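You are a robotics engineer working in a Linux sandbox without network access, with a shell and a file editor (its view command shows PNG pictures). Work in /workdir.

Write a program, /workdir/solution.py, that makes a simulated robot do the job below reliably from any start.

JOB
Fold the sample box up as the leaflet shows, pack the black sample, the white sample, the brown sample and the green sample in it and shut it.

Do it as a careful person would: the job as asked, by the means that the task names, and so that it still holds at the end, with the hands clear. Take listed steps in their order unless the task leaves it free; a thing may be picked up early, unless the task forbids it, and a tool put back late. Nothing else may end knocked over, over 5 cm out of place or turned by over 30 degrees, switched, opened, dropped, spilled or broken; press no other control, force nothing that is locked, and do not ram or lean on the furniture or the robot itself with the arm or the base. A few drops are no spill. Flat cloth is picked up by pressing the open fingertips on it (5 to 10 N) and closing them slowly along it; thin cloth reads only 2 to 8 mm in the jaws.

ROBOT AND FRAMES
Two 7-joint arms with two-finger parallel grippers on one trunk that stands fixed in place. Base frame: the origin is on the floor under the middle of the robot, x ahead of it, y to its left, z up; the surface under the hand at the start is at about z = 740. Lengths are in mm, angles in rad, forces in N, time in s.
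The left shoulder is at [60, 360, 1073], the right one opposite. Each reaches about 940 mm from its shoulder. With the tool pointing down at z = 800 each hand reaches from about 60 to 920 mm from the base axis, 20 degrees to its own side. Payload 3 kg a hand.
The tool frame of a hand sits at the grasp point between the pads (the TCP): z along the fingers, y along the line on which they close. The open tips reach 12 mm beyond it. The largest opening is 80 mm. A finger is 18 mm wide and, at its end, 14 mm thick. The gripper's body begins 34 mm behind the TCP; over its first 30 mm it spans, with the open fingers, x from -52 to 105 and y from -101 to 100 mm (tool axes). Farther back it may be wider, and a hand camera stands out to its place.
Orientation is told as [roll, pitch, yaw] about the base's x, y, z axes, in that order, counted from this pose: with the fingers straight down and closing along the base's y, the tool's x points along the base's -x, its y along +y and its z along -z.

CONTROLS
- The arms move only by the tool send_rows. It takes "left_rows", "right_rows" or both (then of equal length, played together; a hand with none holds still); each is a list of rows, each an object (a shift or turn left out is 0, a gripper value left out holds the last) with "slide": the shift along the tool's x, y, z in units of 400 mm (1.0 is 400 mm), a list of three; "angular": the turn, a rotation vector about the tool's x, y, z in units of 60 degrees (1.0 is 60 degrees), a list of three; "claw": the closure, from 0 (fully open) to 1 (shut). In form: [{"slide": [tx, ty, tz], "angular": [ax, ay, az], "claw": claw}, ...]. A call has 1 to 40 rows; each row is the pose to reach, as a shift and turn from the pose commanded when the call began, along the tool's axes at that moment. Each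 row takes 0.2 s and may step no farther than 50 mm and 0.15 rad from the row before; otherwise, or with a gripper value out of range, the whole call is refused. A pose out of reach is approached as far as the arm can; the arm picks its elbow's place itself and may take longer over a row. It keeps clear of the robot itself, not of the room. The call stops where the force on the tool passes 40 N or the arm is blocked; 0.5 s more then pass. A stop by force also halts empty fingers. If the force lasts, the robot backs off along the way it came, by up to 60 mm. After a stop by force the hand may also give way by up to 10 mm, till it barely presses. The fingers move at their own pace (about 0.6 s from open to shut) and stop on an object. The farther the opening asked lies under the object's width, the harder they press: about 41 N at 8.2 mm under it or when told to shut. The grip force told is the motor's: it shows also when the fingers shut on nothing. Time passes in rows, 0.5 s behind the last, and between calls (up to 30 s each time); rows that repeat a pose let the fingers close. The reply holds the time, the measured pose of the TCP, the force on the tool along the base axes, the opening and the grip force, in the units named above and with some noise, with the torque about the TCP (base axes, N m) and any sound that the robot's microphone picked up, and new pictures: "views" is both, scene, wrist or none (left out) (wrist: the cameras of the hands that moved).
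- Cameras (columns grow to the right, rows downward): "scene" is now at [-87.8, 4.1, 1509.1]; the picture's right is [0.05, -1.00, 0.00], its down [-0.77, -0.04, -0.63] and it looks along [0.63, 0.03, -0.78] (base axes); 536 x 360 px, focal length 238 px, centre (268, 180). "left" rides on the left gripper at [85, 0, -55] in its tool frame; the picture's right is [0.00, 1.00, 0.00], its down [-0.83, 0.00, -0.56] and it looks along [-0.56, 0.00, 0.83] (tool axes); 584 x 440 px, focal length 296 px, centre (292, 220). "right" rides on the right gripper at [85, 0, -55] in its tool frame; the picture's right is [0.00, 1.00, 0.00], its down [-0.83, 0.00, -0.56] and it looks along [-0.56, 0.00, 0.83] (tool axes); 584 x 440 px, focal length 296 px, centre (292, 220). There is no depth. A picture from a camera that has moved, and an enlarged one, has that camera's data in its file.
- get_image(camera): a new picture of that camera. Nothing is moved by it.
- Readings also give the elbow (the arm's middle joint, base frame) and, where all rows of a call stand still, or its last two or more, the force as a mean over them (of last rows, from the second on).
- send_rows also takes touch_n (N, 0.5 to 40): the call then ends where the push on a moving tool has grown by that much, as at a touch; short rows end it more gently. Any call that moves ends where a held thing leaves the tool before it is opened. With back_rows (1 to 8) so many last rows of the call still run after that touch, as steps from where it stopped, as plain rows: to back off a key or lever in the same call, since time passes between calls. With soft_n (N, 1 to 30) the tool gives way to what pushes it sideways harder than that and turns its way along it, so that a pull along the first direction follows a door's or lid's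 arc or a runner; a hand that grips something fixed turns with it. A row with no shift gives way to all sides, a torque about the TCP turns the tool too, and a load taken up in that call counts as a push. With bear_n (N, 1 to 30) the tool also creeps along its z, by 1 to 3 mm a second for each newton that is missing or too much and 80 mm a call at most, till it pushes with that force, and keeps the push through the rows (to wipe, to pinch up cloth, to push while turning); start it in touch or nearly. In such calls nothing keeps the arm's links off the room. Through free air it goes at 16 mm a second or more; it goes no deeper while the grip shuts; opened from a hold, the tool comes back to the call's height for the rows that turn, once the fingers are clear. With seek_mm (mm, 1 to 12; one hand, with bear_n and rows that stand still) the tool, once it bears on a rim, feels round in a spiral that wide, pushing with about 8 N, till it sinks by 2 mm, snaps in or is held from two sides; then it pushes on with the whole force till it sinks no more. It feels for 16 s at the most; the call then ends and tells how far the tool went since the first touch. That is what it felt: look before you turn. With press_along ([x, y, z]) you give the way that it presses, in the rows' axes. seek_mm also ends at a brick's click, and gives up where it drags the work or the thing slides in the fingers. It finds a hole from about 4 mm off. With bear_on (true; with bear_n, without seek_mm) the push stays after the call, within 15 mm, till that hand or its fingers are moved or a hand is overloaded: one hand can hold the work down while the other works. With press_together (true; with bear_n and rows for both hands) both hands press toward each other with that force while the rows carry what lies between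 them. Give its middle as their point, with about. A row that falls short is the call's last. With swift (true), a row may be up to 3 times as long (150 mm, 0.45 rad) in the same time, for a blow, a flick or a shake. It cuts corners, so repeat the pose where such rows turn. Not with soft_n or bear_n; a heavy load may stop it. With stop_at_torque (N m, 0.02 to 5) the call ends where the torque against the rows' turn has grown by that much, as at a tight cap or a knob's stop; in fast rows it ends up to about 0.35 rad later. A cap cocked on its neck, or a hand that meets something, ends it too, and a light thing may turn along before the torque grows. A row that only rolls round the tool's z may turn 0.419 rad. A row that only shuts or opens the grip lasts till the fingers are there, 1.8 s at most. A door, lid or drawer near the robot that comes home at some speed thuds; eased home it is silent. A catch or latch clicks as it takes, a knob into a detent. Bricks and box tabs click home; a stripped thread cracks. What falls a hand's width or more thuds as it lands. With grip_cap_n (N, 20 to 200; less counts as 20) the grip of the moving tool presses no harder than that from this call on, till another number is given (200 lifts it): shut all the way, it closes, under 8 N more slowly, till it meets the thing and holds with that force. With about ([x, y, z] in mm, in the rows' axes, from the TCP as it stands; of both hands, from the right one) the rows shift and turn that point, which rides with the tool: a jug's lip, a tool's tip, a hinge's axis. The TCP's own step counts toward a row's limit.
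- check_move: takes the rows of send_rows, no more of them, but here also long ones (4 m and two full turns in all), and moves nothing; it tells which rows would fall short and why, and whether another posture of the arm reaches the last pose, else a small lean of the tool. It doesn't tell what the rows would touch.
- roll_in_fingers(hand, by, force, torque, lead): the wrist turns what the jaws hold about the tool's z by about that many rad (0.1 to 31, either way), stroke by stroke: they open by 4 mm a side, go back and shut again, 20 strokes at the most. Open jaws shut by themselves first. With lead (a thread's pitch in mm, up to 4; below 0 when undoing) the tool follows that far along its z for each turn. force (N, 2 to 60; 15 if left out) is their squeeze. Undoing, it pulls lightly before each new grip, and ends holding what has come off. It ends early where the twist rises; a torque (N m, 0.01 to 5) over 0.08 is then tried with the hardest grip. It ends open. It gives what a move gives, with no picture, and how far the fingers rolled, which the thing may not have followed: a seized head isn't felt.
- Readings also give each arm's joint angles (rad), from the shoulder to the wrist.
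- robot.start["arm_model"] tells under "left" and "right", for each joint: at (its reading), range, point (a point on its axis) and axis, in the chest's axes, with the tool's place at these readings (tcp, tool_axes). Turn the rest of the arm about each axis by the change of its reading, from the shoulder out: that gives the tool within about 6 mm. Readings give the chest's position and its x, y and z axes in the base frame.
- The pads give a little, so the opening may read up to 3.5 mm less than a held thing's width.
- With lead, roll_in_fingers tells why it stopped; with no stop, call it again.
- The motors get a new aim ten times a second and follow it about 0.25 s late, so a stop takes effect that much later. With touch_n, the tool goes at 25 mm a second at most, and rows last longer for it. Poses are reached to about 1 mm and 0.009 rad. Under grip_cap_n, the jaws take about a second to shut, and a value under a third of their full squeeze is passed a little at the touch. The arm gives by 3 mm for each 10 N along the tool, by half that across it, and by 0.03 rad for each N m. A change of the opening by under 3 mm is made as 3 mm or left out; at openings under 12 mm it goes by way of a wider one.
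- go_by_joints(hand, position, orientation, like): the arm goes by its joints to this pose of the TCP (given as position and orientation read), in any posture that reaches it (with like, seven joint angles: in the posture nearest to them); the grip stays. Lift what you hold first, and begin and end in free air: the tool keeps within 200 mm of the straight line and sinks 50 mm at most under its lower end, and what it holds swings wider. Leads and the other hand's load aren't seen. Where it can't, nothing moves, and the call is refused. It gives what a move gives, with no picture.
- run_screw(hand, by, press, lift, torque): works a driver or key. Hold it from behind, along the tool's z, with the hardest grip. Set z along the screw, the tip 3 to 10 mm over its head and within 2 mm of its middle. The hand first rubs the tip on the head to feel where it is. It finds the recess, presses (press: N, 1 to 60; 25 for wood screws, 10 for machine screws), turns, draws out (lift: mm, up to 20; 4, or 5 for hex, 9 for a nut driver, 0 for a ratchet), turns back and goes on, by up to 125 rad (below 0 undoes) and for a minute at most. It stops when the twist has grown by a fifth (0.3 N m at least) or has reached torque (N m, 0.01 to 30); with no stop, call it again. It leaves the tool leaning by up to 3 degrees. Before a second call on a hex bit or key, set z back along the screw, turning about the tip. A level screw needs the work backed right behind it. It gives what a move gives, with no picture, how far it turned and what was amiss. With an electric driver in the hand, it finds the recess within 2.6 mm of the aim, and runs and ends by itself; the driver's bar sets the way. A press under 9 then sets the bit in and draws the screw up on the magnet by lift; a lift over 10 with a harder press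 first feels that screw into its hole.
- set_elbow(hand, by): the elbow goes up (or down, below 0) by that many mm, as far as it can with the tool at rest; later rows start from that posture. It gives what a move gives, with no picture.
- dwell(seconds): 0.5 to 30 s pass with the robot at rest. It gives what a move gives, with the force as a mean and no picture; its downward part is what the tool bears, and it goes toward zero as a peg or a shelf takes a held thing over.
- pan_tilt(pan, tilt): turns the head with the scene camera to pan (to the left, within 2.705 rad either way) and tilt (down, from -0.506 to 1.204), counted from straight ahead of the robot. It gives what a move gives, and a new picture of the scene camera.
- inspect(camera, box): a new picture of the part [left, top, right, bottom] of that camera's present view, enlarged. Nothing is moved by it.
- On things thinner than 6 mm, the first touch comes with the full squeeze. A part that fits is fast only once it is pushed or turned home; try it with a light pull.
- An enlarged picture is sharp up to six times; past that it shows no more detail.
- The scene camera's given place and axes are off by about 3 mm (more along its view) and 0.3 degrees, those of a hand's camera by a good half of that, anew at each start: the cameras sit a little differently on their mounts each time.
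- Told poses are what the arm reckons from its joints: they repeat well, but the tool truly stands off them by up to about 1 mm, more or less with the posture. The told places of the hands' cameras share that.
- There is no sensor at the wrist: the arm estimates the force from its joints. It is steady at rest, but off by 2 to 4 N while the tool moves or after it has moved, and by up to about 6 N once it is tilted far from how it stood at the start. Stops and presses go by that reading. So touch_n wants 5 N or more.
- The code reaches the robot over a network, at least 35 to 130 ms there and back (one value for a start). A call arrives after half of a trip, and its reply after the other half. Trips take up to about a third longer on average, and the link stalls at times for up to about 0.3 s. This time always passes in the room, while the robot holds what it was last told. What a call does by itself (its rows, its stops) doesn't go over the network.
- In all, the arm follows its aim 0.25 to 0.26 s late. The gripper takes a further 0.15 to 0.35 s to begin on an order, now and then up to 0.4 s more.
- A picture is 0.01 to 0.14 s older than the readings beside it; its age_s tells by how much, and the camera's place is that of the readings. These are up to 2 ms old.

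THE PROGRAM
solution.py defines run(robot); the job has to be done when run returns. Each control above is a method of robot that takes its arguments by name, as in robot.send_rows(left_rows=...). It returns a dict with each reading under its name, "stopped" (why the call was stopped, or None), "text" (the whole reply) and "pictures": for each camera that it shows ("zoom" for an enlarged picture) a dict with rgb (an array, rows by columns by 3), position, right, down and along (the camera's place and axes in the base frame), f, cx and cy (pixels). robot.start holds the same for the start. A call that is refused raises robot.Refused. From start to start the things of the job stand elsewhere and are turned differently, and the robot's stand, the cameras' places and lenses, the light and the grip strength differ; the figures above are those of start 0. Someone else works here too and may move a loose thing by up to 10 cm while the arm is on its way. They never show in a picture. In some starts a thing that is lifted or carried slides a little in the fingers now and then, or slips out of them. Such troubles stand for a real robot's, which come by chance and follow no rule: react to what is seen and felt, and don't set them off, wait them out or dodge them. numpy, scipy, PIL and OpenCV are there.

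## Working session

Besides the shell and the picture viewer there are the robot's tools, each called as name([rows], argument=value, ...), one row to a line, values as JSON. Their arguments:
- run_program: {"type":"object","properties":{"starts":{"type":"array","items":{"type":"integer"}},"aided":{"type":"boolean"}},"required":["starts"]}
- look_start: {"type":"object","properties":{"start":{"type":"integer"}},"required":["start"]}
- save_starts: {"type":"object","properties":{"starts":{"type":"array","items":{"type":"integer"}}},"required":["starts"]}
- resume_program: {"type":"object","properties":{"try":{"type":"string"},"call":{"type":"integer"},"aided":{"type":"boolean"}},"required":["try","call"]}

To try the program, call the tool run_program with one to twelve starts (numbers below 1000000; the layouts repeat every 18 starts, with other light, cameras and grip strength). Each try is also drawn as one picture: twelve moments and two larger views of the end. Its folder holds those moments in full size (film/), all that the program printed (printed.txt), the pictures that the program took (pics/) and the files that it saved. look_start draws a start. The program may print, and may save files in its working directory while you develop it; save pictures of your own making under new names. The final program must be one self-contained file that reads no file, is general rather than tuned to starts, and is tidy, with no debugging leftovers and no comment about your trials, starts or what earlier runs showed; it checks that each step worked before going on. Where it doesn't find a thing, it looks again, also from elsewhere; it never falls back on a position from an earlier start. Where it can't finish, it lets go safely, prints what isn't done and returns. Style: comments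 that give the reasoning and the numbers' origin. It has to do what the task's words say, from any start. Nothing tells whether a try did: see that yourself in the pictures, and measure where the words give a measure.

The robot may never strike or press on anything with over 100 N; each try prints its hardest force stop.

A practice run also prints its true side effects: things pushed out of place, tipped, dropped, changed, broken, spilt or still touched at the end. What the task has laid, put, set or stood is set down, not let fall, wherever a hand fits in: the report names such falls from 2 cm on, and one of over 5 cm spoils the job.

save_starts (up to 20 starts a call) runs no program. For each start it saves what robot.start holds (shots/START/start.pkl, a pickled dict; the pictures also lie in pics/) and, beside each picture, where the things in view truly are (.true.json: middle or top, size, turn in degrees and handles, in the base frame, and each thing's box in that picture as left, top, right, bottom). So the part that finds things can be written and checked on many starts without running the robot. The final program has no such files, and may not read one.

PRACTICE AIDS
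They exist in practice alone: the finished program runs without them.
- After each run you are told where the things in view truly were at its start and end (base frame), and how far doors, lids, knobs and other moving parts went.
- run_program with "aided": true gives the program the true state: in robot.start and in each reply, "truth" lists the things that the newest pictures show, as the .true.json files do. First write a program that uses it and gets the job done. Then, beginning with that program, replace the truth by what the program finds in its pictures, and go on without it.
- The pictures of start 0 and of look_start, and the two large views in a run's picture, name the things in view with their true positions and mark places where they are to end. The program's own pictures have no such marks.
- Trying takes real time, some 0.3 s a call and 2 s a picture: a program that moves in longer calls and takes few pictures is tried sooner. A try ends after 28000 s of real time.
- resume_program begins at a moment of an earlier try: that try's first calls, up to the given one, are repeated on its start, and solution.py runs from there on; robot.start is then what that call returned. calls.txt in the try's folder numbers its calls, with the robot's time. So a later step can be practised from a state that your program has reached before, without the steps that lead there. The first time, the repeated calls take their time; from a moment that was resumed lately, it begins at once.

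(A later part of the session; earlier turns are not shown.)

```bash
cd /workdir/fin; ls; ls ../runs | tail -15; cat lg.sh sh.sh; ./sh.sh 080 45 0 2000 170 | tail -120
```

```text
collect.py
ed.py
f1_core.py
f2_model.py
f3_vision.py
f4_plan.py
f5_poses.py
f6_job.py
lay.py
layouts.json
lg.sh
mk.py
mock.py
off.py
old
sh.sh
smp.sh
t1.py
t10.py
t11.py
t12.py
t13.py
t14.py
t2.py
t3.py
t4.py
t5.py
t6.py
t7.py
t8.py
t9.py
tail.py
xs
078_start37
078_start45
078_start52
078_start53
079_start38
080_start36
080_start37
080_start42
080_start45
080_start46
080_start48
080_start49
080_start51
080_start52
080_start53
#!/bin/bash
# lg.sh run  -> summary of all starts
for d in /workdir/runs/$1_start*; do echo "== $d"; grep -E "${2:-^(STEP|LID|DRAG|STRIKE|PRINT|END|Trace|  File|[A-Za-z]*Error)}" $d/log.txt | sed 's/ elbows.*//' | cut -c1-${3:-200}; done
#!/bin/bash
# sh.sh run start from to [width]
awk -v a=$3 -v b=$4 '{ if (match($0,/#[0-9]+/)) n=substr($0,RSTART+1,RLENGTH-1)+0; if (n>=a && n<=b) print }' /workdir/runs/$1_start$2/log.txt | sed -e 's/ (the readings are.*//' -e 's/; the commanded pose.*//' -e 's/stopped in //' -e 's/the force on the tool //' -e 's/ approached as far as the arm can: row [0-9]*//' -e "s/'//g" -e 's/send_ //' -e 's/ elbows.*//' -e 's/ cpu.*//' | cut -c1-${5:-190}
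  #325 599 5  L(-152.4,184.5,15.3) F(0,1,0) w0.0 pin27  
  #326 603 18  L(-109.9,185.6,40.5) F(-6,1,3) w0.0 pin27  
  #327 604 1  L(-107.9,185.6,40.3) F(-6,1,3) w0.0 pin27  
  #328 608 dwell  {seconds: 4} L(-107.7,185.6,40.3) F(-5,1,3) w0.0 R(79.4,243.0,15.9) F(5,-3,27) w0.0  
  #329 611 11  L(-147.3,185.3,71.8) F(-1,1,-0) w0.0 pin26  
  #330 612 2  L(-98.5,185.1,90.0) F(-1,1,-0) w0.0 pin26  
 LOOK #332 p87 share (0.82) (436.8,56.8,-72.9) err (-1.2,-1.2,0.1) fw 90/89, wt 80/80, iw 99/99, flap 100/100, ls 88/90, lfe 90/90, lbe 88/87, lw 55/56, rs 88/89, rfe 90/
  #333 614 4  R(77.9,235.7,21.4) F(0,2,-0) w0.0  
  #334 616 4  R(78.1,236.1,89.8) F(-1,2,-1) w0.0  
  #335 623 24  L(-492.1,113.1,189.8) F(-1,2,-2) w0.0 R(577.6,-215.1,189.4) F(1,1,-0) w0.0  
  #336 624 go_by  {hand: left} L(-493.0,112.0,189.8) F(-1,2,-1) w0.0 R(577.5,-215.1,189.4) F(1,1,-1) w0.0  
  #337 626 go_by  {hand: right} L(-493.0,112.2,190.0) F(-0,2,-1) w0.0 R(578.9,-215.9,189.7) F(-0,2,1) w0.0  
 LOOK #338 p88 share (0.79) (434.4,56.8,-72.9) err (-1.6,-1.2,0.1) fw 90/89, wt 80/80, iw 99/99, flap 100/100, ls 88/90, lfe 90/90, lbe 88/87, lw 55/56, rs 88/89, rfe 90/
 AROUND p90 leaflet (749,538,-100) (750,543,-101) board (657,-132,-116) edge (281,100,0) samples bl(560,-83,67) wh(631,-117,61) br(701,-150,61) gr(771,-183,71) (2,2,2,3)
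STEP #342 t=626 black sample [right] room 12
  #343 630 14  R(143.2,100.7,99.3) F(1,2,1) w60.4  
 SAMPLE #344 p91 black right reach 140 h12 0.76 (562,-83,67) err(0.8,0.8,-1.0) z12 h3 0.61 (566,-77,65) err(-6.2,1.8,-3.0) z12
  #345 632 4  R(175.5,77.3,61.5) F(-2,1,1) w60.4  
  #346 634 8 {touch_n: 10} R(174.6,78.1,26.8) F(-1,2,1) w60.4  
  #347 637 3 {grip_cap_n: 200} R(174.7,78.2,26.0) F(-1,2,1) w45.0  
  #348 638 3  R(175.1,77.9,70.6) F(-0,1,-2) w45.0  
  #349 641 12  R(-35.7,-20.1,70.7) F(0,2,-4) w45.0  
 LOOK #351 p93 share (0.73) (434.9,56.9,-73.0) err (-1.1,-1.1,-0.0) fw 90/89, wt 80/80, iw 99/99, flap 100/100, ls 88/90, lfe 90/90, lbe 88/87, lw 55/56, rs 88/89, rfe 90
  #352 644 7 {touch_n: 6} R(-36.2,-21.3,41.6) F(-2,2,-1) w45.0  
  #353 646 9 {touch_n: 6} R(-35.6,-19.3,16.9) F(-1,1,-2) w45.0 STOP row 9 (right hand): changed by as much as was asked
  #354 648 3  R(-35.7,-19.3,16.9) F(-1,1,-0) w49.0  
  #355 649 4  R(-35.5,-19.4,90.0) F(-1,3,-0) w49.0  
  #356 654 19  R(577.9,-216.3,189.9) F(2,2,-0) w0.0  
  #357 656 go_by  {hand: right} L(-492.2,112.8,190.2) F(0,-0,-0) w0.0 R(580.3,-213.1,189.7) F(0,2,1) w0.0  
 LOOK #358 p94 share (0.76) (434.4,56.9,-72.9) err (-1.6,-1.1,0.1) fw 90/89, wt 80/80, iw 99/99, flap 100/100, ls 88/90, lfe 90/90, lbe 88/87, lw 55/56, rs 88/89, rfe 90/
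 AROUND p96 leaflet (749,538,-100) (750,543,-101) board (653,-132,-114) edge (281,100,0) samples wh(631,-117,61) br(701,-151,62) gr(771,-183,70) (2,2,3)
STEP #362 t=656 white sample [right] room 12
  #363 661 14  R(197.0,159.2,99.1) F(0,2,-1) w59.5  
 SAMPLE #364 p97 white right reach 140 h12 1.00 (633,-117,61) err(0.6,0.7,0.0) z12 h3 0.54 (634,-114,61) err(-2.2,0.2,0.0) z12
  #365 663 3  R(218.0,140.0,61.8) F(-1,1,1) w59.5  
  #366 665 9 {touch_n: 10} R(221.7,143.2,26.1) F(-1,1,-0) w59.5  
  #367 667 3 {grip_cap_n: 200} R(221.8,143.1,26.3) F(-1,1,-0) w45.0  
  #368 668 3  R(222.2,143.0,70.0) F(-1,0,-4) w45.0  
  #369 671 11  R(35.1,-22.6,70.3) F(-1,-0,-4) w45.0  
 LOOK #371 p99 share (0.82) (434.7,57.3,-73.0) err (-1.3,-0.7,-0.0) fw 90/89, wt 80/80, iw 99/99, flap 100/100, ls 88/90, lfe 90/90, lbe 88/87, lw 55/56, rs 88/89, rfe 90
  #372 674 7 {touch_n: 6} R(34.6,-23.1,42.4) F(-1,1,-2) w45.0  
  #373 676 9 {touch_n: 6} R(36.7,-20.1,17.3) F(-2,1,-1) w45.0 STOP row 9 (right hand): changed by as much as was asked
  #374 678 3  R(36.7,-20.2,16.8) F(-2,2,1) w49.0  
  #375 679 4  R(36.6,-20.7,89.9) F(0,2,-1) w49.0  
  #376 684 16  R(578.8,-214.8,191.2) F(-0,2,-2) w0.0  
  #377 685 go_by  {hand: right} L(-492.0,112.8,190.3) F(-0,1,-0) w0.0 R(580.9,-213.1,189.8) F(0,1,-3) w0.0  
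 LOOK #378 p100 share (0.75) (433.8,56.8,-73.0) err (-1.2,-1.2,0.0) fw 90/89, wt 80/80, iw 99/99, flap 100/100, ls 88/90, lfe 90/90, lbe 88/87, lw 55/56, rs 88/89, rfe 90
 AROUND p102 leaflet (749,538,-100) (750,543,-101) board (653,-132,-114) edge (281,100,0) samples br(701,-151,63) gr(771,-183,70) (3,3)
STEP #382 t=685 brown sample [right] room 12
  #383 689 14  R(251.5,219.7,101.2) F(-0,1,-0) w60.4  
 SAMPLE #384 p103 brown right reach 140 h12 0.88 (704,-151,63) err(1.0,1.2,0.0) z12 h3 0.53 (702,-152,67) err(2.4,0.2,4.0) z12
  #385 691 4  R(282.5,195.0,63.2) F(-1,1,1) w60.4  
  #386 694 8 {touch_n: 10} R(281.6,193.5,28.1) F(-1,3,1) w60.4  
  #387 696 3 {grip_cap_n: 200} R(281.8,193.5,28.1) F(-0,2,3) w44.8  
  #388 697 3  R(281.7,193.1,72.1) F(1,2,-3) w44.8  
  #389 700 14  R(-35.1,50.6,71.7) F(1,2,-2) w44.8  
 LOOK #391 p105 share (0.72) (434.1,56.7,-73.1) err (-0.9,-1.3,-0.1) fw 90/89, wt 80/80, iw 99/99, flap 100/100, ls 88/90, lfe 90/90, lbe 88/87, lw 55/56, rs 88/89, rfe 9
  #392 703 7 {touch_n: 6} R(-35.5,50.2,42.7) F(0,1,-1) w44.8  
  #393 705 9 {touch_n: 6} R(-35.7,49.2,19.1) F(0,1,0) w44.8 STOP row 9 (right hand): changed by as much as was asked
  #394 707 3  R(-35.8,48.2,18.9) F(1,1,0) w49.8  
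  #395 708 4  R(-35.7,48.6,90.0) F(-1,0,-2) w49.8  
  #396 714 21  R(579.3,-212.1,189.3) F(-0,1,0) w0.0  
  #397 716 go_by  {hand: right} L(-492.5,113.1,190.1) F(-0,1,0) w0.0 R(580.3,-211.7,189.8) F(-0,2,-0) w0.0  
 LOOK #398 p106 share (0.74) (433.7,56.5,-73.0) err (-1.3,-1.5,-0.0) fw 90/89, wt 80/80, iw 99/99, flap 100/100, ls 88/90, lfe 90/90, lbe 88/87, lw 55/56, rs 88/89, rfe 9
 AROUND p108 leaflet (749,538,-100) (750,543,-101) board (653,-132,-114) edge (281,100,0) samples gr(771,-183,70) (3)
STEP #402 t=716 green sample [right] room 12
  #403 721 14  R(300.1,274.4,100.7) F(-0,1,-1) w59.9  
 SAMPLE #404 p109 green right reach 140 h12 0.84 (774,-184,70) err(0.5,0.4,0.0) z12 h3 0.65 (777,-176,66) err(-7.6,0.2,-4.0) z12
  #405 722 3  R(326.3,258.8,62.6) F(-1,1,-1) w59.9  
  #406 725 8 {touch_n: 10} R(324.4,258.3,27.3) F(0,1,1) w59.9  
  #407 726 3 {grip_cap_n: 200} R(324.7,258.3,27.4) F(0,1,0) w44.8  
  #408 728 3  R(325.4,258.2,71.1) F(-1,1,-3) w44.8  
  #409 731 14  R(37.0,48.5,69.9) F(-1,1,-3) w44.8  
 LOOK #411 p111 share (0.80) (434.0,56.9,-73.0) err (-1.0,-1.1,0.0) fw 90/89, wt 80/80, iw 99/99, flap 100/100, ls 88/90, lfe 90/90, lbe 88/87, lw 55/56, rs 88/89, rfe 90
  #412 734 7 {touch_n: 6} R(36.8,48.5,41.2) F(-2,1,-2) w44.8  
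  #413 736 9 {touch_n: 6} R(35.6,48.1,18.2) F(-2,1,-1) w44.8 STOP row 9 (right hand): changed by as much as was asked
  #414 738 3  R(35.5,48.0,18.2) F(-2,1,-0) w50.0  
  #415 740 4  R(35.9,47.8,90.3) F(-0,1,-1) w50.0  
  #416 744 17  R(580.7,-212.8,189.8) F(-1,3,0) w0.0  
  #417 745 go_by  {hand: right} L(-491.7,113.7,190.2) F(-1,-0,-0) w0.0 R(580.3,-212.9,190.2) F(-1,2,0) w0.0  
 LOOK #418 p112 share (0.76) (433.8,56.7,-73.0) err (-1.2,-1.3,-0.0) fw 90/89, wt 80/80, iw 99/99, flap 100/100, ls 88/90, lfe 90/90, lbe 88/87, lw 55/56, rs 88/89, rfe 9
 AROUND p113 leaflet (749,540,-101) (750,543,-101) board (653,-132,-114) edge (281,100,0) samples  ()
STEP #420 t=745 lid [left, right] room 12
  #421 751 24  L(-140.6,229.7,88.8) F(1,1,0) w0.0 R(140.9,231.9,88.5) F(0,-0,-1) w0.0  
 LOOK #424 p116 share (0.81) (434.3,57.1,-72.9) err (-0.7,-0.9,0.1) fw 90/89, wt 80/80, iw 99/99, flap 100/100, ls 88/90, lfe 90/90, lbe 88/87, lw 55/56, rs 88/89, rfe 90
  #425 753 1  L(-140.5,230.1,61.4) F(-1,-0,-0) w0.0 R(141.1,232.0,61.5) F(-2,0,-1) w0.0  
  #426 755 7 {touch_n: 12} L(-140.5,229.8,30.8) F(-1,1,-0) w0.0 R(141.7,231.7,29.7) F(-0,2,1) w0.0  
  #427 757 9  L(-108.8,230.6,31.8) F(-5,1,3) w0.0 R(110.6,231.6,30.5) F(6,-0,3) w0.0  
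  #428 766 40  L(-110.9,20.5,158.2) F(-5,-0,4) w0.0 R(110.8,22.0,157.2) F(4,1,3) w0.0  
  #429 769 10  L(-111.2,-24.0,120.9) F(-5,3,1) w0.0 R(110.7,-22.1,120.1) F(6,4,1) w0.0  
  #430 772 12 {touch_n: 10} L(-111.6,-46.1,62.9) F(-5,3,1) w0.0 R(110.6,-44.7,62.2) F(5,3,0) w0.0  
  #431 776 11  L(-141.3,-36.7,99.2) F(-1,0,0) w0.0 R(140.8,-35.3,98.2) F(1,2,-2) w0.0  
  #432 778 3  L(-140.2,-0.3,170.2) F(-1,1,-0) w0.0 R(220.2,1.7,169.1) F(-1,1,0) w0.0  
  #433 779 4  L(-92.7,-4.6,154.2) F(-0,-0,0) w0.0  left hand out of reach, (row 3: joint 5, 6 at its end (1 is at the shoulder); short by 17.0 mm and 0.087 rad)
PRINT #433 Trouble with the lid: a hand cannot reach its place
STRIKE #433 lid [left, right] (434,57,-73)
  #434 780 17  L(-93.6,-5.6,154.6) F(-0,-0,0) w0.0 R(219.7,1.4,169.0) F(-0,2,-0) w0.0  left hand out of reach, (row 1: joint 5, 6 at its end (1 is at the shoulder); short
  #435 781 14  L(-94.5,-6.6,154.3) F(-1,0,0) w0.0  left hand out of reach, (row 1: joint 5, 6 at its end (1 is at the shoulder); short by 9.0 mm and 0.087 rad)
  #436 784 12  R(580.0,-213.9,189.3) F(-0,3,-1) w0.0  
  #437 785 14  L(-95.4,-7.7,154.1) F(-0,1,-0) w0.0  left hand out of reach, (row 1: joint 5, 6 at its end (1 is at the shoulder); short by 9.0 mm and 0.087 rad)
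PRINT #437 Trouble with the lid: a hand cannot reach its place
STRIKE #437 lid [left, right] (434,57,-73)
  #438 785 14  L(-95.5,-8.3,154.3) F(-0,1,-0) w0.0  left hand out of reach, (row 1: joint 5, 6 at its end (1 is at the shoulder); short by 9.0 mm and 0.07 rad)
  #439 786 14  L(-96.9,-8.9,154.1) F(-0,-0,0) w0.0  left hand out of reach, (row 1: joint 5, 6 at its end (1 is at the shoulder); short by 9.0 mm and 0.07 rad)
  #440 787 14  L(-96.7,-9.1,154.1) F(-0,-0,0) w0.0  left hand out of reach, (row 1: joint 5, 6 at its end (1 is at the shoulder); short by 9.0 mm and 0.07 rad)
PRINT #440 Trouble with the lid: a hand cannot reach its place
STRIKE #440 lid [left, right] (434,57,-73)
  #441 788 14  L(-97.6,-10.3,154.5) F(-0,-0,1) w0.0  left hand out of reach, (row 1: joint 5, 6 at its end (1 is at the shoulder); short by 9.0 mm and 0.07 rad)
  #442 789 14  L(-98.7,-11.0,154.7) F(-0,0,0) w0.0  left hand out of reach, (row 1: joint 5, 6 at its end (1 is at the shoulder); short by 9.0 mm and 0.07 rad)
  #443 790 13  L(-98.5,-11.1,154.6) F(-0,-0,0) w0.0  left hand out of reach, (row 1: joint 5, 6 at its end (1 is at the shoulder); short by 18.0 mm and 0.14 rad)
PRINT #443 Trouble with the lid: a hand cannot reach its place
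STRIKE #443 lid [left, right] (434,57,-73)
  #444 790 13  L(-98.5,-11.1,154.6) F(-0,-0,0) w0.0  left hand out of reach, (row 1: joint 5, 6 at its end (1 is at the shoulder); short by 18.0 mm and 0.14 rad)
  #445 791 13  L(-98.5,-12.3,154.4) F(0,-0,0) w0.0  left hand out of reach, (row 1: joint 5, 6 at its end (1 is at the shoulder); short by 18.0 mm and 0.14 rad)
  #446 792 13  L(-99.5,-11.8,154.3) F(0,-0,0) w0.0  left hand out of reach, (row 1: joint 5, 6 at its end (1 is at the shoulder); short by 18.0 mm and 0.122 rad)
PRINT #446 Trouble with the lid: a hand cannot reach its place
PRINT stopped the lid failed five times
  #447 793 13  L(-99.6,-12.9,154.3) F(-1,1,0) w0.0  left hand out of reach, (row 1: joint 5, 6 at its end (1 is at the shoulder); short by 18.0 mm and 0.122 rad)
  #448 794 13  L(-99.6,-12.8,154.3) F(-1,1,0) w0.0  left hand out of reach, (row 1: joint 5, 6 at its end (1 is at the shoulder); short by 18.0 mm and 0.122 rad)
  #449 795 13  L(-100.7,-14.0,154.3) F(-0,1,1) w0.0  left hand out of reach, (row 1: joint 5, 6 at its end (1 is at the shoulder); short by 18.0 mm and 0.122 rad)
```

```bash
cd /workdir/fin; cat f6_job.py
```

```text
# --------------------------------------------------------------------------- the job

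ALL_STEPS = ("left side", "right side", "right ears", "left ears", "front wall", "flap",
             "right wing", "left wing", *(f"{colour} sample" for colour in COLOURS), "lid")


class Eyes:
    """Takes the pictures and keeps track of the box and of what stands about it."""

    def __init__(self, robot, arms):
        self.robot, self.arms = robot, arms
        self.errors = {camera: np.zeros(8) for camera in ("scene", "left", "right")}
        self.head = self.box = None
        self.wood = {}
        self.angles = dict.fromkeys(PANELS, 0.0)
        self.around = Surroundings()

    def as_view(self, reply, key, camera):
        return View(reply["pictures"][key], camera, self.errors[camera], limb_spheres(self.arms))

    def turn_head(self, pan, tilt):
        self.head = self.as_view(self.robot.pan_tilt(pan=pan, tilt=tilt), "scene", "scene")

    def from_hand(self, side):
        return self.as_view(self.robot.get_image(camera=NAME[side]), NAME[side], NAME[side])

    def zoom(self, points):
        pixels = np.clip(self.head.project(np.asarray(points, float)), 0, self.head.size)
        part = [*pixels.min(0).tolist(), *pixels.max(0).tolist()]
        if min(part[2] - part[0], part[3] - part[1]) < 10:
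            raise Trouble("what is looked for lies outside the head camera's view")
        return self.as_view(self.robot.inspect(camera="scene", box=part), "zoom", "scene")

    def overview(self):
        corners = grid((190, 1000), (-450, 750), [TABLE])
        return self.zoom(np.vstack([corners, (900, 300, TABLE + LEAFLET[2])]))

    def box_views(self, box, hands=()):
        marks = folded_marks(self.angles)[0][::10]
        near = marks[:, None] + grid((-30, 30), (-30, 30), (0, 30))
        return [self.zoom(box.to_base(near.reshape(-1, 3)))] + [self.from_hand(s) for s in hands]

    def look(self, hands=(), scan=(), loose=(), within=(0, 140, 400)):
        """Find the box near its last place, else farther about.  The panels in `scan` are sought
        at every angle, those in `loose` near their last.  A right fit finds over 0.7 of the
        edges, or less where faces lie in shade; a wrong one stays under a half."""
        best = (0,)
        for reach in within:
            box, angles = self.box, dict(self.angles)
            if reach:
                box = search_box(self.overview(), box, angles,
                                 places_around(box.place, reach, 14, reach / 3, 6))
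            views = self.box_views(box, hands)
            box = fit_box(views, box, angles, reaches=(10, 6, 4))[0]
            for name in scan:
                family = [name, *(child for child in children(name) if child not in scan)]
                angles[name] = scan_angle(views, box, angles, name, family)
            box, angles, share = fit_box(views, box, angles, [*scan, *loose], reaches=(5, 3, 2.5, 2.5))
            best = max(best, (share, box, angles, views), key=lambda fit: fit[0])
            if best[0] > (0.53 if reach else 0.7):
                break
        if best[0] <= 0.53:
            raise Trouble("the box is not to be seen in the shape that it should have")
        _, self.box, self.angles, views = best
        return views

    def lid_print(self, view, lid):
        """The fine pattern of the print on the lid's front half, were the lid at this angle."""
        points = [(u, *lid_point(90, lid, along, -CARD / 2))
                  for along in range(70, 150) for u in span(90, 2)]
        light = view.read(view.logs[..., 1], self.box.to_base(points)).reshape(80, -1)
        return np.nan_to_num(light[2:] - light[:-2])

    def find_blank(self):
        view = self.overview()
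        anywhere = grid(np.arange(260, 860, 16), np.arange(-400, 600, 16), np.arange(-180, 180, 6))
        self.box = search_box(view, Frame(520, 100, -90), self.angles, anywhere)
        self.look()
        self.around.edge = find_table_edge(view, self.box.origin[0] - 60)
        for view in (view, self.from_hand(RIGHT)):
            # Most of the table is bare, so the median is the wood's colour in that camera.
            table = self.around.edge.to_base(grid(np.arange(30, 550, 10), span(500, 10), [0]))
            self.wood[view.camera] = np.nanmedian(view.read(view.logs, table), 0)

    def look_around(self, colours):
        """Find the leaflet, the board and those samples that are not yet packed."""
        view, around = self.overview(), self.around
        places = (places_around(around.leaflet.place, 130, 13, 20, 5) if around.leaflet else
                  grid(np.arange(450, 1100, 16), np.arange(-600, 900, 16), span(45, 5) - 90))
        leaflet, score = find_leaflet(view, places)
        if score > 0.15:
            around.leaflet = leaflet
        if len(colours) > 2:
            places = (places_around(around.board.place, 130, 13, 32, 8) if around.board else
                      grid(np.arange(280, 920, 16), np.arange(-600, 600, 16), np.arange(-180, 180, 8)))
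            board, score = find_board(view, colour_maps(view, self.wood), colours, places)
            if score > 0.55:
                around.board = board
        if not around.leaflet or not around.board:
            raise Trouble("the leaflet or the sample board is not to be seen")
        around.samples = {}
        close = colours and self.zoom(around.board.to_base(grid((-90, 90), (-190, 190), [20])))
        for colour in colours:
            home = self.home_of(colour).origin
            sample = self.sample_in(close, colour, home, 21, [BOARD[2]])
            if not sample:
                # One that was moved lies near its home, one that slipped on the way to the box.
                middle = (home + self.box.origin) / 2
                reach = np.abs(home - middle).max() + 130
                wide = self.zoom(middle + grid((-reach, reach), (-reach, reach), [0]))
                sample = self.sample_in(wide, colour, middle, reach, [CARD])
            if sample:
                around.samples[colour] = sample

    def home_of(self, colour):
        """A sample's place in the row on the board."""
        board = self.around.board
        x, y, _ = board.to_base((0, (COLOURS.index(colour) - 1.5) * SAMPLE_PITCH, 0))
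        return Frame(x, y, board.yaw, BOARD[2])

    def sample_in(self, view, colour, near, reach, heights):
        """The sample within this reach, lying at one of these heights, or None.  Shadows and
        corners of the box score up to a half."""
        likeness = colour_maps(view, self.wood)[colour]
        places = places_around(near * (1, 1, 0), reach, 7, 90, 15)
        sample, score = max((find_sample(view, likeness, height, places) for height in heights),
                            key=lambda found: found[1])
        return sample if score > 0.55 else None


class Job:
    # Parked hands leave the table in view of the head, and the elbows stand out so that the
    # wrists can pass each other.  The posture is the same for both (mirrored) arms.
    PARK = {side: Pose(vec(400, -560 * side, TABLE + 190), pointing_down(60 * side), 0)
            for side in SIDES}
    POSTURE = (-2.46, 0.63, 1.85, 2.67, -0.83, 0.87, -0.98)

    def __init__(self, robot):
        self.robot, self.arms = robot, Arms(robot)
        self.eyes = Eyes(robot, self.arms)
        self.finished = set()
        self.elbows = {}
        self.busy_with = None

    # ----------------------------------------------------------------- moving about the box

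    def go(self, side, poses, **options):
        return self.go_both({side: poses}, **options)

    def go_both(self, ways, **options):
        return self.arms.move({side: [self.eyes.box.pose(pose) for pose in way]
                               for side, way in ways.items()}, **options)

    def go_freely(self, side, poses, step=5, newtons=12, **options):
        if self.go(side, poses, step=step, touch_n=newtons, **options):
            raise Trouble(f"the {NAME[side]} hand met something on its way")

    def where(self, side):
        return self.eyes.box.to_own(self.arms.pose(side).point)

    def lag(self, side):
        return self.arms.lag(side) @ self.eyes.box.axes

    def way_out(self, side, pose):
        """From the parking place to a pose.  The hand swings round its arm's base, which keeps it
        off the robot's body, and then goes outward; it swings farther first if that takes it past
        the leaflet with more room."""
        base, park = shoulder(side), self.PARK[side]
        radius, start = polar(park.point - base)
        yaws = hand_yaw(side, park.axes), hand_yaw(side, pose.axes)
        ways = []
        for extra in (0, 8, 16, 24):
            end = polar(pose.point - base)[1] + side * extra
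            way = [Pose(vec(*base[:2] + radius * ray(start + share * (end - start)),
                            park.point[2] + share / 2 * (pose.point[2] - park.point[2])),
                        pointing_down(np.interp(share, (0, 1), yaws)), pose.gap)
                   for share in (1 / 3, 2 / 3, 1)]
            leg = [hand_spheres(pose._replace(point=point - TABLE * UP))
                   for point in np.linspace(way[-1].point, pose.point, 12)]
            room = self.eyes.around.gap(np.vstack(leg), np.zeros((1, 3)))[0]
            ways.append((min(room, AMPLE) - extra / 8, way + [pose]))
        return max(ways, key=lambda one: one[0])[1]

    def ways_out(self, poses):
        """The ways of one hand or both.  The one that has to reach farther goes ahead, unless the
        hands then come closer on the way than they are at its end."""
        ways = {side: self.way_out(side, pose) for side, pose in poses.items()}
        if len(ways) == 1:
            return ways
        enough = min(hands_apart(*poses.values()) - 2, AMPLE)

        def room(plan):
            rows = cut_up(self.PARK, plan, 30, 0.2)
            return min(enough, *map(hands_apart, rows[LEFT], rows[RIGHT]))

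        order = sorted(ways, key=lambda side: polar(poses[side].point - shoulder(side))[0])
        return max((in_step({**ways, late: [self.PARK[late]] * wait + ways[late]})
                    for wait in (1, 2, 4) for late in order), key=room)

    def lift(self, side, height=HOVER):
        point, axes, _ = self.arms.aim[side]
        if point[2] < TABLE + height - 5:
            self.arms.move({side: [Pose(vec(*point[:2], TABLE + height), axes)]}, step=20)

    def park(self):
        self.arms.ease_off()
        try:
            self.withdraw(SIDES)
        except Trouble:
            # One arm may be in the other's way: whichever can leave goes first.
            for side in SIDES:
                with contextlib.suppress(Trouble):
                    self.withdraw([side])
            self.withdraw(SIDES)

    def withdraw(self, sides):
        out = [side for side in sides
               if np.linalg.norm(self.arms.aim[side].point - self.PARK[side].point) > 20]
        for side in out:
            self.lift(side)
        if out:
            ways = self.ways_out({side: self.arms.aim[side] for side in out})
            self.arms.move({side: way[-2::-1] + [self.PARK[side]] for side, way in ways.items()})
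        # The elbows wander with every round trip.
        for side in out:
            if np.linalg.norm(self.arms.reading(side, "elbow") - self.elbows[side]) > 35:
                self.take_posture(side)

    def take_posture(self, side):
        """The robot finds no way to this posture from some poses, so others are tried too."""
        for x, y, z, yaw in ((400, 560, 190, 60), (450, 480, 300, 30), (380, 420, 330, 80), (0,) * 4):
            try:
                self.arms.by_joints(side, self.PARK[side].point, 60 * side, self.POSTURE)
                break
            except self.robot.Refused:
                if not x:
                    raise
                self.arms.move({side: [Pose(vec(x, -side * y, TABLE + z), pointing_down(side * yaw))]})
        self.elbows[side] = self.arms.reading(side, "elbow")

    def come(self, poses):
        """Bring the hands from parking to above these poses, and see that the box is still there."""
        box = self.eyes.box
        self.arms.move(self.ways_out({side: box.pose(raised(pose)) for side, pose in poses.items()}))
        self.eyes.look(hands=poses)
        if self.eyes.box.distance(box) > 10:
            raise Trouble("the box has been moved")

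    def lower(self, side, pose):
        """Go over a pose and down to it, feeling the way from the walls' height on."""
        self.lift(side, 70)
        self.go(side, [raised(pose, 70), raised(pose, 62)], step=30)
        self.go_freely(side, [pose])

    def pin(self, side, pose):
        """Hold the card down, hard enough that it does not slide while a crease is bent."""
        self.lower(side, pose)
        # The arm may stand 3 mm off what it was told, and pressing has to begin in touch.
        idle, depth = self.arms.force(side)[2], self.where(side)[2] - (TIP + CARD - 2)
        for _ in range(4):
            self.go(side, [pose._replace(point=pose.point - depth * UP)], step=1.2)
            if self.arms.force(side)[2] - idle > 4:
                return self.arms.bear(side, 28)
            depth += 1.5
        raise Trouble("the card was not felt under the fingers")

    # ----------------------------------------------------------------- getting ready

    def get_ready(self):
        self.arms.move({side: [Pose(vec(440, -340 * side, TABLE + 280), pointing_down(60 * side), 0)]
                        for side in SIDES})
        for side in SIDES:
            self.take_posture(side)
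        for pan, tilt in ((0.15, 0.87), (0.3, 0.8), (-0.1, 0.95)):
            self.eyes.turn_head(pan, tilt)
            try:
                self.eyes.find_blank()
                self.eyes.look_around(COLOURS)
                break
            except Trouble as trouble:
                print("Looking again:", trouble)
        else:
            raise Trouble("the things of the job were not found")
        for _ in range(3):
            if self.calibrate():
                return
        raise Trouble("the cameras do not agree on where the box is")

    def calibrate(self):
        """Each hand looks at the flat blank twice, turned far in between.  The error of its
        camera's mount turns along while the blank does not, which tells the two apart; the arms
        and the head camera are then matched to each other by the blank."""
        eyes = self.eyes
        box, views = eyes.box, []
        for side in SIDES:
            for yaw in (-10 * side, 130 * side):
                pose = self.viewpoint(side, yaw)
                self.arms.move({side: self.way_out(side, pose) if yaw * side < 0 else [pose]}, hold=2)
                views.append(eyes.from_hand(side))
            self.park()
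        views += eyes.look()
        if eyes.box.distance(box) > 3:
            eyes.look_around(COLOURS)
            return False
        eyes.box, _, share = fit_box(views, eyes.box, eyes.angles, cameras=list(eyes.errors),
< truncated lines 308-641 >
... 12), -8, -5, 10)]
        # The pinning arm passes the working one only with the box turned toward it.
        return Step("front wall", work, {worker: poses, -worker: [pin] * 5 + [guard]},
                    [(worker * 24, -150, 0)], yaws=(-92, -60) if worker == RIGHT else (-120, -88))

    def raise_strip(self, side, rim):
        """Lift the strip of the three front panels by friction on its cut edge, as for a single
        panel.  As long as the edge rides on the finger, the jaws read a little narrower."""
        slack = self.arms.opening(side)
        for newtons in (9, 11, 13):
            seated = self.seat(side, rim, newtons)
            if not seated:
                # The edge is off the table already.
                return self.go(side, [rim.at(98, 4), rim.at(98, 8)], step=8)
            reach, height = seated

            def on_arc(angle, radius):
                return rim.at(*(radius * ray(angle) + (0, height - 0.7)))

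            self.go_freely(side, [on_arc(angle, reach) for angle in range(3, 37, 3)], newtons=32)
            carried = self.arms.opening(side) < slack - 0.15
            self.go(side, [on_arc(angle, 87.6) for angle in (28, 20, 14)]
                    + [rim.at(98, 15), rim.at(98, 8)], step=8)
            if carried:
                return
        raise Trouble("its edge slips off the finger")

    def roll_front(self, worker, rim):
        """Roll the front wall up and the inner wall over and down, with the open hand.  The back
        of the inner finger lifts and pushes; then the pad of the outer one stands against the
        front wall while the inner one rakes the inner wall down."""
        gap = rim.gap

        def pushing(where, lean=0):
            return wall_pose(rim, where, lean, FINGER + gap / 2, gap)

        def astride(where, lean, opening):
            return wall_pose(rim, where, lean, -opening / 2, opening)

        def push(poses, hold=0):
            # The stiffest card resists with 28 N.
            self.go_freely(worker, poses, newtons=32, hold=hold)

        def look(held, free):
            """The box creeps a few mm under each push, and the fingers must find it to 2.  The
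            front wall's angles are those at which it is held now, and would rest if let go."""
            self.eyes.angles["front wall"], rim.hinge[:2] = held, hinge
            with contextlib.suppress(Trouble):
                self.eyes.look(hands=[-worker], within=[0])
            self.eyes.angles["front wall"] = free

        hinge, begun = rim.hinge[:2].copy(), self.eyes.angles["front wall"]
        if begun:
            self.lower(worker, pushing((98, 8)))
        else:
            self.raise_strip(worker, rim)
            self.eyes.angles.update({"wall top": None, "inner wall": None})
            look(7, 7)
        # Pushed from below its raised edge, the strip buckles at the wall's top first: the finger
        # stays 5 to 10 under the arc about that crease, and then carries the bent strip over.
        way = [pushing(where) for where in ((93, 8), (87, 9), (83, 20), (76.5, 34), (69, 44),
                                            (61, 51), (52, 55.5), (42.5, 57.5))]
        way += [pushing(wall_end(wall, 72, 36), wall - 18) for wall in (26, 34, 42, 50)]
        if begun < 45:
            push(way + [pushing(wall_end(wall, 72, 35), 35) for wall in (58, 66, 73)])
            descent = ((8, 40), (5, 39), (2.5, 38), (2.5, 32), (2.5, 26))
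        else:
            # Rolled once before, the strip curls away under the inner finger: the outer one pushes.
            push(way + [astride((45, 26), 35, gap), astride((10, 28), 35, gap)])
            descent = ((5, 30), (2.5, 30), (2.5, 26))
        look(74, 50)
        # The wall top's crease has to take its whole bend first, or the tabs will hang too high.
        # It does so only while the finger presses within about 20 of it.
        push([astride(where, 35, 32) for where in descent])
        push([astride((2.2, 21), 30, 32)], 1)
        push([astride((2.2, 19.5), 20, 32), astride((2.2, 19.5), 10, 35), astride((2.2, 21.5), 0, 38)], 1)
        for opening, z in ((33, 16.8), (29, 13.5), (25, 12.2)):
            push([astride((2.2, z), 0, opening)], 2)

    def lock_front(self, worker, rim, guard):
        """Squeeze the two walls together till the tabs click into the floor.  The tabs drag on
        the floor, so the hand rocks to walk them along, and the other hand only keeps the floor
        from lifting."""
        floor = self.where(-worker)[2]
        self.arms.ease_off()
        self.go(-worker, [guard._replace(point=vec(*guard.point[:2], floor + 2))], step=4)
        clicks = self.arms.clicks

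        def rock(lean):
            opening = self.arms.opening(worker)
            opening = max(opening - 2, 10) if opening > 12 else opening
            self.go(worker, [wall_pose(rim, (2, 12), lean, -opening / 2, 0)], turn=0.04, grip_cap_n=200)

        for _ in range(8):
            for lean in (4, 8, 4, 0):
                rock(lean)
            if self.arms.opening(worker) < 2 * CARD:
                break
            if self.arms.opening(worker) < 12:
                for lean in (-4, -8, -4, 0):
                    rock(lean)
            if self.arms.clicks - clicks >= 2:
                break
        opening = self.arms.opening(worker)
        self.go(worker, [wall_pose(rim, (2, 12), 0, -opening / 2, 30)], hold=3)
        self.lift(worker, 110)
        if self.arms.clicks == clicks:
            raise Trouble("the tabs did not click")
        self.eyes.angles.update({"front wall": 90, "wall top": 80, "inner wall": 99,
                                 "left front ear": 90, "right front ear": 90})
        self.eyes.look(hands=[worker], loose=["left side", "right side", "front wall"])

    # ----------------------------------------------------------------- packing

    def pack_step(self, colour):
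        # A full box is heavy to slide by one wall, so it is only packed where it can be shut too.
        return Step(f"{colour} sample", lambda: self.pack(colour),
                    {RIGHT: [slot_pose(other, 17) for other in COLOURS]}, then=self.shut_step())

    def pack(self, colour):
        try:
            sample = self.locate(colour)
            # One that slipped out of the fingers may have fallen into its place.
            if lies_packed(sample, self.eyes.box, self.unpacked()[1:]):
                return
            grip = self.pick_up(colour, sample)
        except OutOfReach as trouble:
            # Sliding the box would not help here.
            raise Trouble(trouble) from trouble
        try:
            self.put_in(colour)
        except Trouble:
            if self.arms.holds_sample(RIGHT):
                self.lift(RIGHT, CARRY)
                self.arms.move({RIGHT: [raised(grip, TABLE + CARRY)]}, step=30, holding=True)
                self.set_down(RIGHT, grip, grip.point[2] - 3)
            raise

    def locate(self, colour):
        """A sample as the hand's camera sees it from above: where the head saw it, else wherever
        it may have stayed or fallen."""
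        eyes = self.eyes
        spots = [eyes.around.samples.get(colour), eyes.home_of(colour)]
        spots += [Frame(*eyes.box.to_base((u, 15, 0))[:2], eyes.box.yaw) for u in (200, 40)]
        for spot in filter(None, spots):
            for _ in range(3):
                self.arms.move({RIGHT: [survey_pose(colour, spot)]}, hold=1)
                sample = eyes.sample_in(eyes.from_hand(RIGHT), colour, spot.origin, 140, [BOARD[2], CARD])
                if not sample:
                    break
                if np.linalg.norm((sample.origin - spot.origin)[:2]) < 15:
                    return sample
                spot = sample
        raise Trouble("it is not to be seen")

    def pick_up(self, colour, sample):
        arms = self.arms
        # In the box there is less room for the fingers than on the board.
        inside = (np.abs(self.eyes.box.to_own(sample.origin)[:2]) < 90).all()
        grip = grip_pose(colour, sample, 53 if inside else 60)
        arms.move({RIGHT: [raised(grip, TABLE + 100), raised(grip, TABLE + 62)]}, step=30)
        grip = grip._replace(point=grip.point + arms.lag(RIGHT) * (1, 1, 0))
        arms.move({RIGHT: [raised(grip, TABLE + 58), grip]}, step=5, touch_n=10)
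        # Half the sample's height between the fingers is enough to hold it.
        if arms.pose(RIGHT).point[2] > grip.point[2] + 8:
            raise Trouble("the fingers met something beside it")
        arms.move({RIGHT: [arms.aim[RIGHT]._replace(gap=0)]}, hold=2, grip_cap_n=200)
        if not arms.holds_sample(RIGHT):
            arms.move({RIGHT: [arms.aim[RIGHT]._replace(gap=80 if arms.opening(RIGHT) > 50 else 53)]}, hold=2)
            raise Trouble("the fingers did not close on its sides")
        return grip._replace(gap=None)

    def put_in(self, colour):
        arms, eyes = self.arms, self.eyes
        arms.move({RIGHT: [raised(arms.aim[RIGHT], TABLE + CARRY)]}, step=15, holding=True)
        # In along its own row, so that it never hangs over a sample that is packed already.
        over = slot_pose(colour, CARRY)
        way = [over._replace(point=vec(150, *over.point[1:]))] if self.where(RIGHT)[0] > 150 else []
        for _ in range(3):
            box = eyes.box
            self.go(RIGHT, way + [over], step=30, holding=True)
            eyes.look(hands=[RIGHT])
            if eyes.box.distance(box) < 10:
                break
            way = []
        # Down to just over the other samples, and on with the arm's lag taken out.
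        if self.go(RIGHT, [slot_pose(colour, CARRY - 6), slot_pose(colour, 42)], step=5, touch_n=6,
                   holding=True) or not arms.holds_sample(RIGHT):
            raise Trouble("it did not go down between the walls")
        slot = slot_pose(colour, 38)
        slot = eyes.box.pose(slot._replace(point=slot.point + self.lag(RIGHT) * (1, 1, 0)))
        floor = TABLE + CARD + GRIP_HEIGHT
        arms.move({RIGHT: [slot, slot._replace(point=vec(*slot.point[:2], floor - 4))]}, step=4,
                  touch_n=6, holding=True)
        if arms.pose(RIGHT).point[2] > floor + 13 or not arms.holds_sample(RIGHT):
            raise Trouble("it did not go down to the floor")
        self.finished.add(f"{colour} sample")
        arms.move({RIGHT: [arms.aim[RIGHT]._replace(gap=SAMPLE[1] + 4.5)]}, hold=2)

    def set_down(self, side, pose, lowest):
        """Lower what the hand holds under this pose until it rests, and open the fingers."""
        down = Pose(vec(*pose.point[:2], lowest), pose.axes)
        self.arms.move({side: [down]}, step=4, touch_n=6, holding=True)
        self.arms.move({side: [self.arms.aim[side]._replace(gap=53)]}, hold=2)

    # ----------------------------------------------------------------- shutting

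    def shut_step(self):
        hands = {side: [wing_pose(side, *state) for state in
                        ((0, 0, 128), (20, 4, 94), (45, 9, 94), (87, 30, 94), (87, 60, 125))]
                 for side in SIDES}
        hands[LEFT] += [aside_pose(LEFT), lid_top_pose(50), lid_top_pose(90)]
        hands[RIGHT].append(aside_pose(RIGHT))
        return Step("lid", self.shut, hands, FLOOR_CORNERS, ["back wall", "lid"])

    def carry(self, states, **options):
        return self.go_both({side: [wing_pose(side, *state) for state in states] for side in SIDES},
                            **options)

    def shut(self):
        angles = self.eyes.angles
        # After a try that failed, the wings may be in already.
        if angles["back wall"] + angles["lid"] < 160:
            self.swing_lid(angles["back wall"], angles["lid"])
        else:
            self.come({side: aside_pose(side) for side in SIDES})
        self.press_lid()
        self.check_lid()

    def swing_lid(self, wall, lid):
        """Both hands squeeze the wings in and carry the lid over by them, so that the wings go
        down inside the sides.  The back wall rises first; the lid's own crease follows by a fifth."""
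        wide = 107 + 35 * cos(min(self.eyes.angles[f"{NAME[side]} wing"] for side in SIDES))
        beside = {side: wing_pose(side, wall, lid, wide) for side in SIDES}
        self.come(beside)
        self.go_both({side: [raised(pose, 62)] for side, pose in beside.items()}, step=30)
        if self.carry([(wall, lid, wide)], step=5, touch_n=12):
            raise Trouble("a hand met something beside the wings")
        self.carry([(wall, lid, 94)], step=4)
        upright, over = (85, max(lid, 17), 94), (87, max(lid, 48), 94)
        self.carry([*np.linspace((wall, lid, 94), upright, 20)[1:], *np.linspace(upright, over, 7)[1:]],
                   step=10)
        if self.carry(np.linspace(over, (87, 78, 94), 7)[1:], step=8, touch_n=10):
            raise Trouble("a wing did not go in")
        self.carry([(87, 78, 96), (87, 76, 110), (87, 60, 125)], step=6)
        self.go_both({side: [aside_pose(side)] for side in SIDES})

    def press_lid(self):
        self.go(LEFT, [lid_top_pose(50)])
        self.go(LEFT, [lid_top_pose(60), lid_top_pose(72)], step=5)
        self.go(LEFT, [lid_top_pose(81), lid_top_pose(90), lid_top_pose(92)], step=5, touch_n=10)
        if self.where(LEFT)[2] > lid_top_pose(87).point[2]:
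            # The flap stands on the front wall: ease off and push it in.
            self.go(LEFT, [lid_top_pose(72)], step=5)
            self.go(RIGHT, [flap_push_pose(-130, 100), flap_push_pose(-100, 64)])
            self.go(RIGHT, [flap_push_pose(-69, 64)], step=5, touch_n=8)
            self.go(LEFT, [lid_top_pose(81)], step=5, touch_n=10)
            self.go(RIGHT, [flap_push_pose(-100, 80), flap_push_pose(-130, 110)])
            self.go(LEFT, [lid_top_pose(90), lid_top_pose(92)], step=5, touch_n=12)
            if self.where(LEFT)[2] > lid_top_pose(87).point[2]:
                raise Trouble("it does not go down")
        self.arms.wait(10)      # the creases lose some of their spring

    def check_lid(self):
        """The finger has felt the lid down.  It has stayed so if its print does not move."""
        held, = self.eyes.box_views(self.eyes.box)
        self.lift(LEFT, 130)
        self.arms.wait(5)
        free, = self.eyes.box_views(self.eyes.box)
        pattern = self.eyes.lid_print(held, 90)
        if max(range(92, 60, -1), key=lambda lid: np.vdot(pattern, self.eyes.lid_print(free, lid))) < 85:
            raise Trouble("it does not stay shut")


def run(robot):
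    job = Job(robot)
    try:
        job.get_ready()
        job.do()
    except (Trouble, robot.Refused) as trouble:
        left = [name for name in ALL_STEPS if name not in job.finished]
        print(f"Stopped: {trouble}.  Not done: {', '.join(left)}.")
        try:
            job.let_go()
            job.park()
        except (Trouble, robot.Refused) as further:
            print("The hands could not be parked:", further)
```

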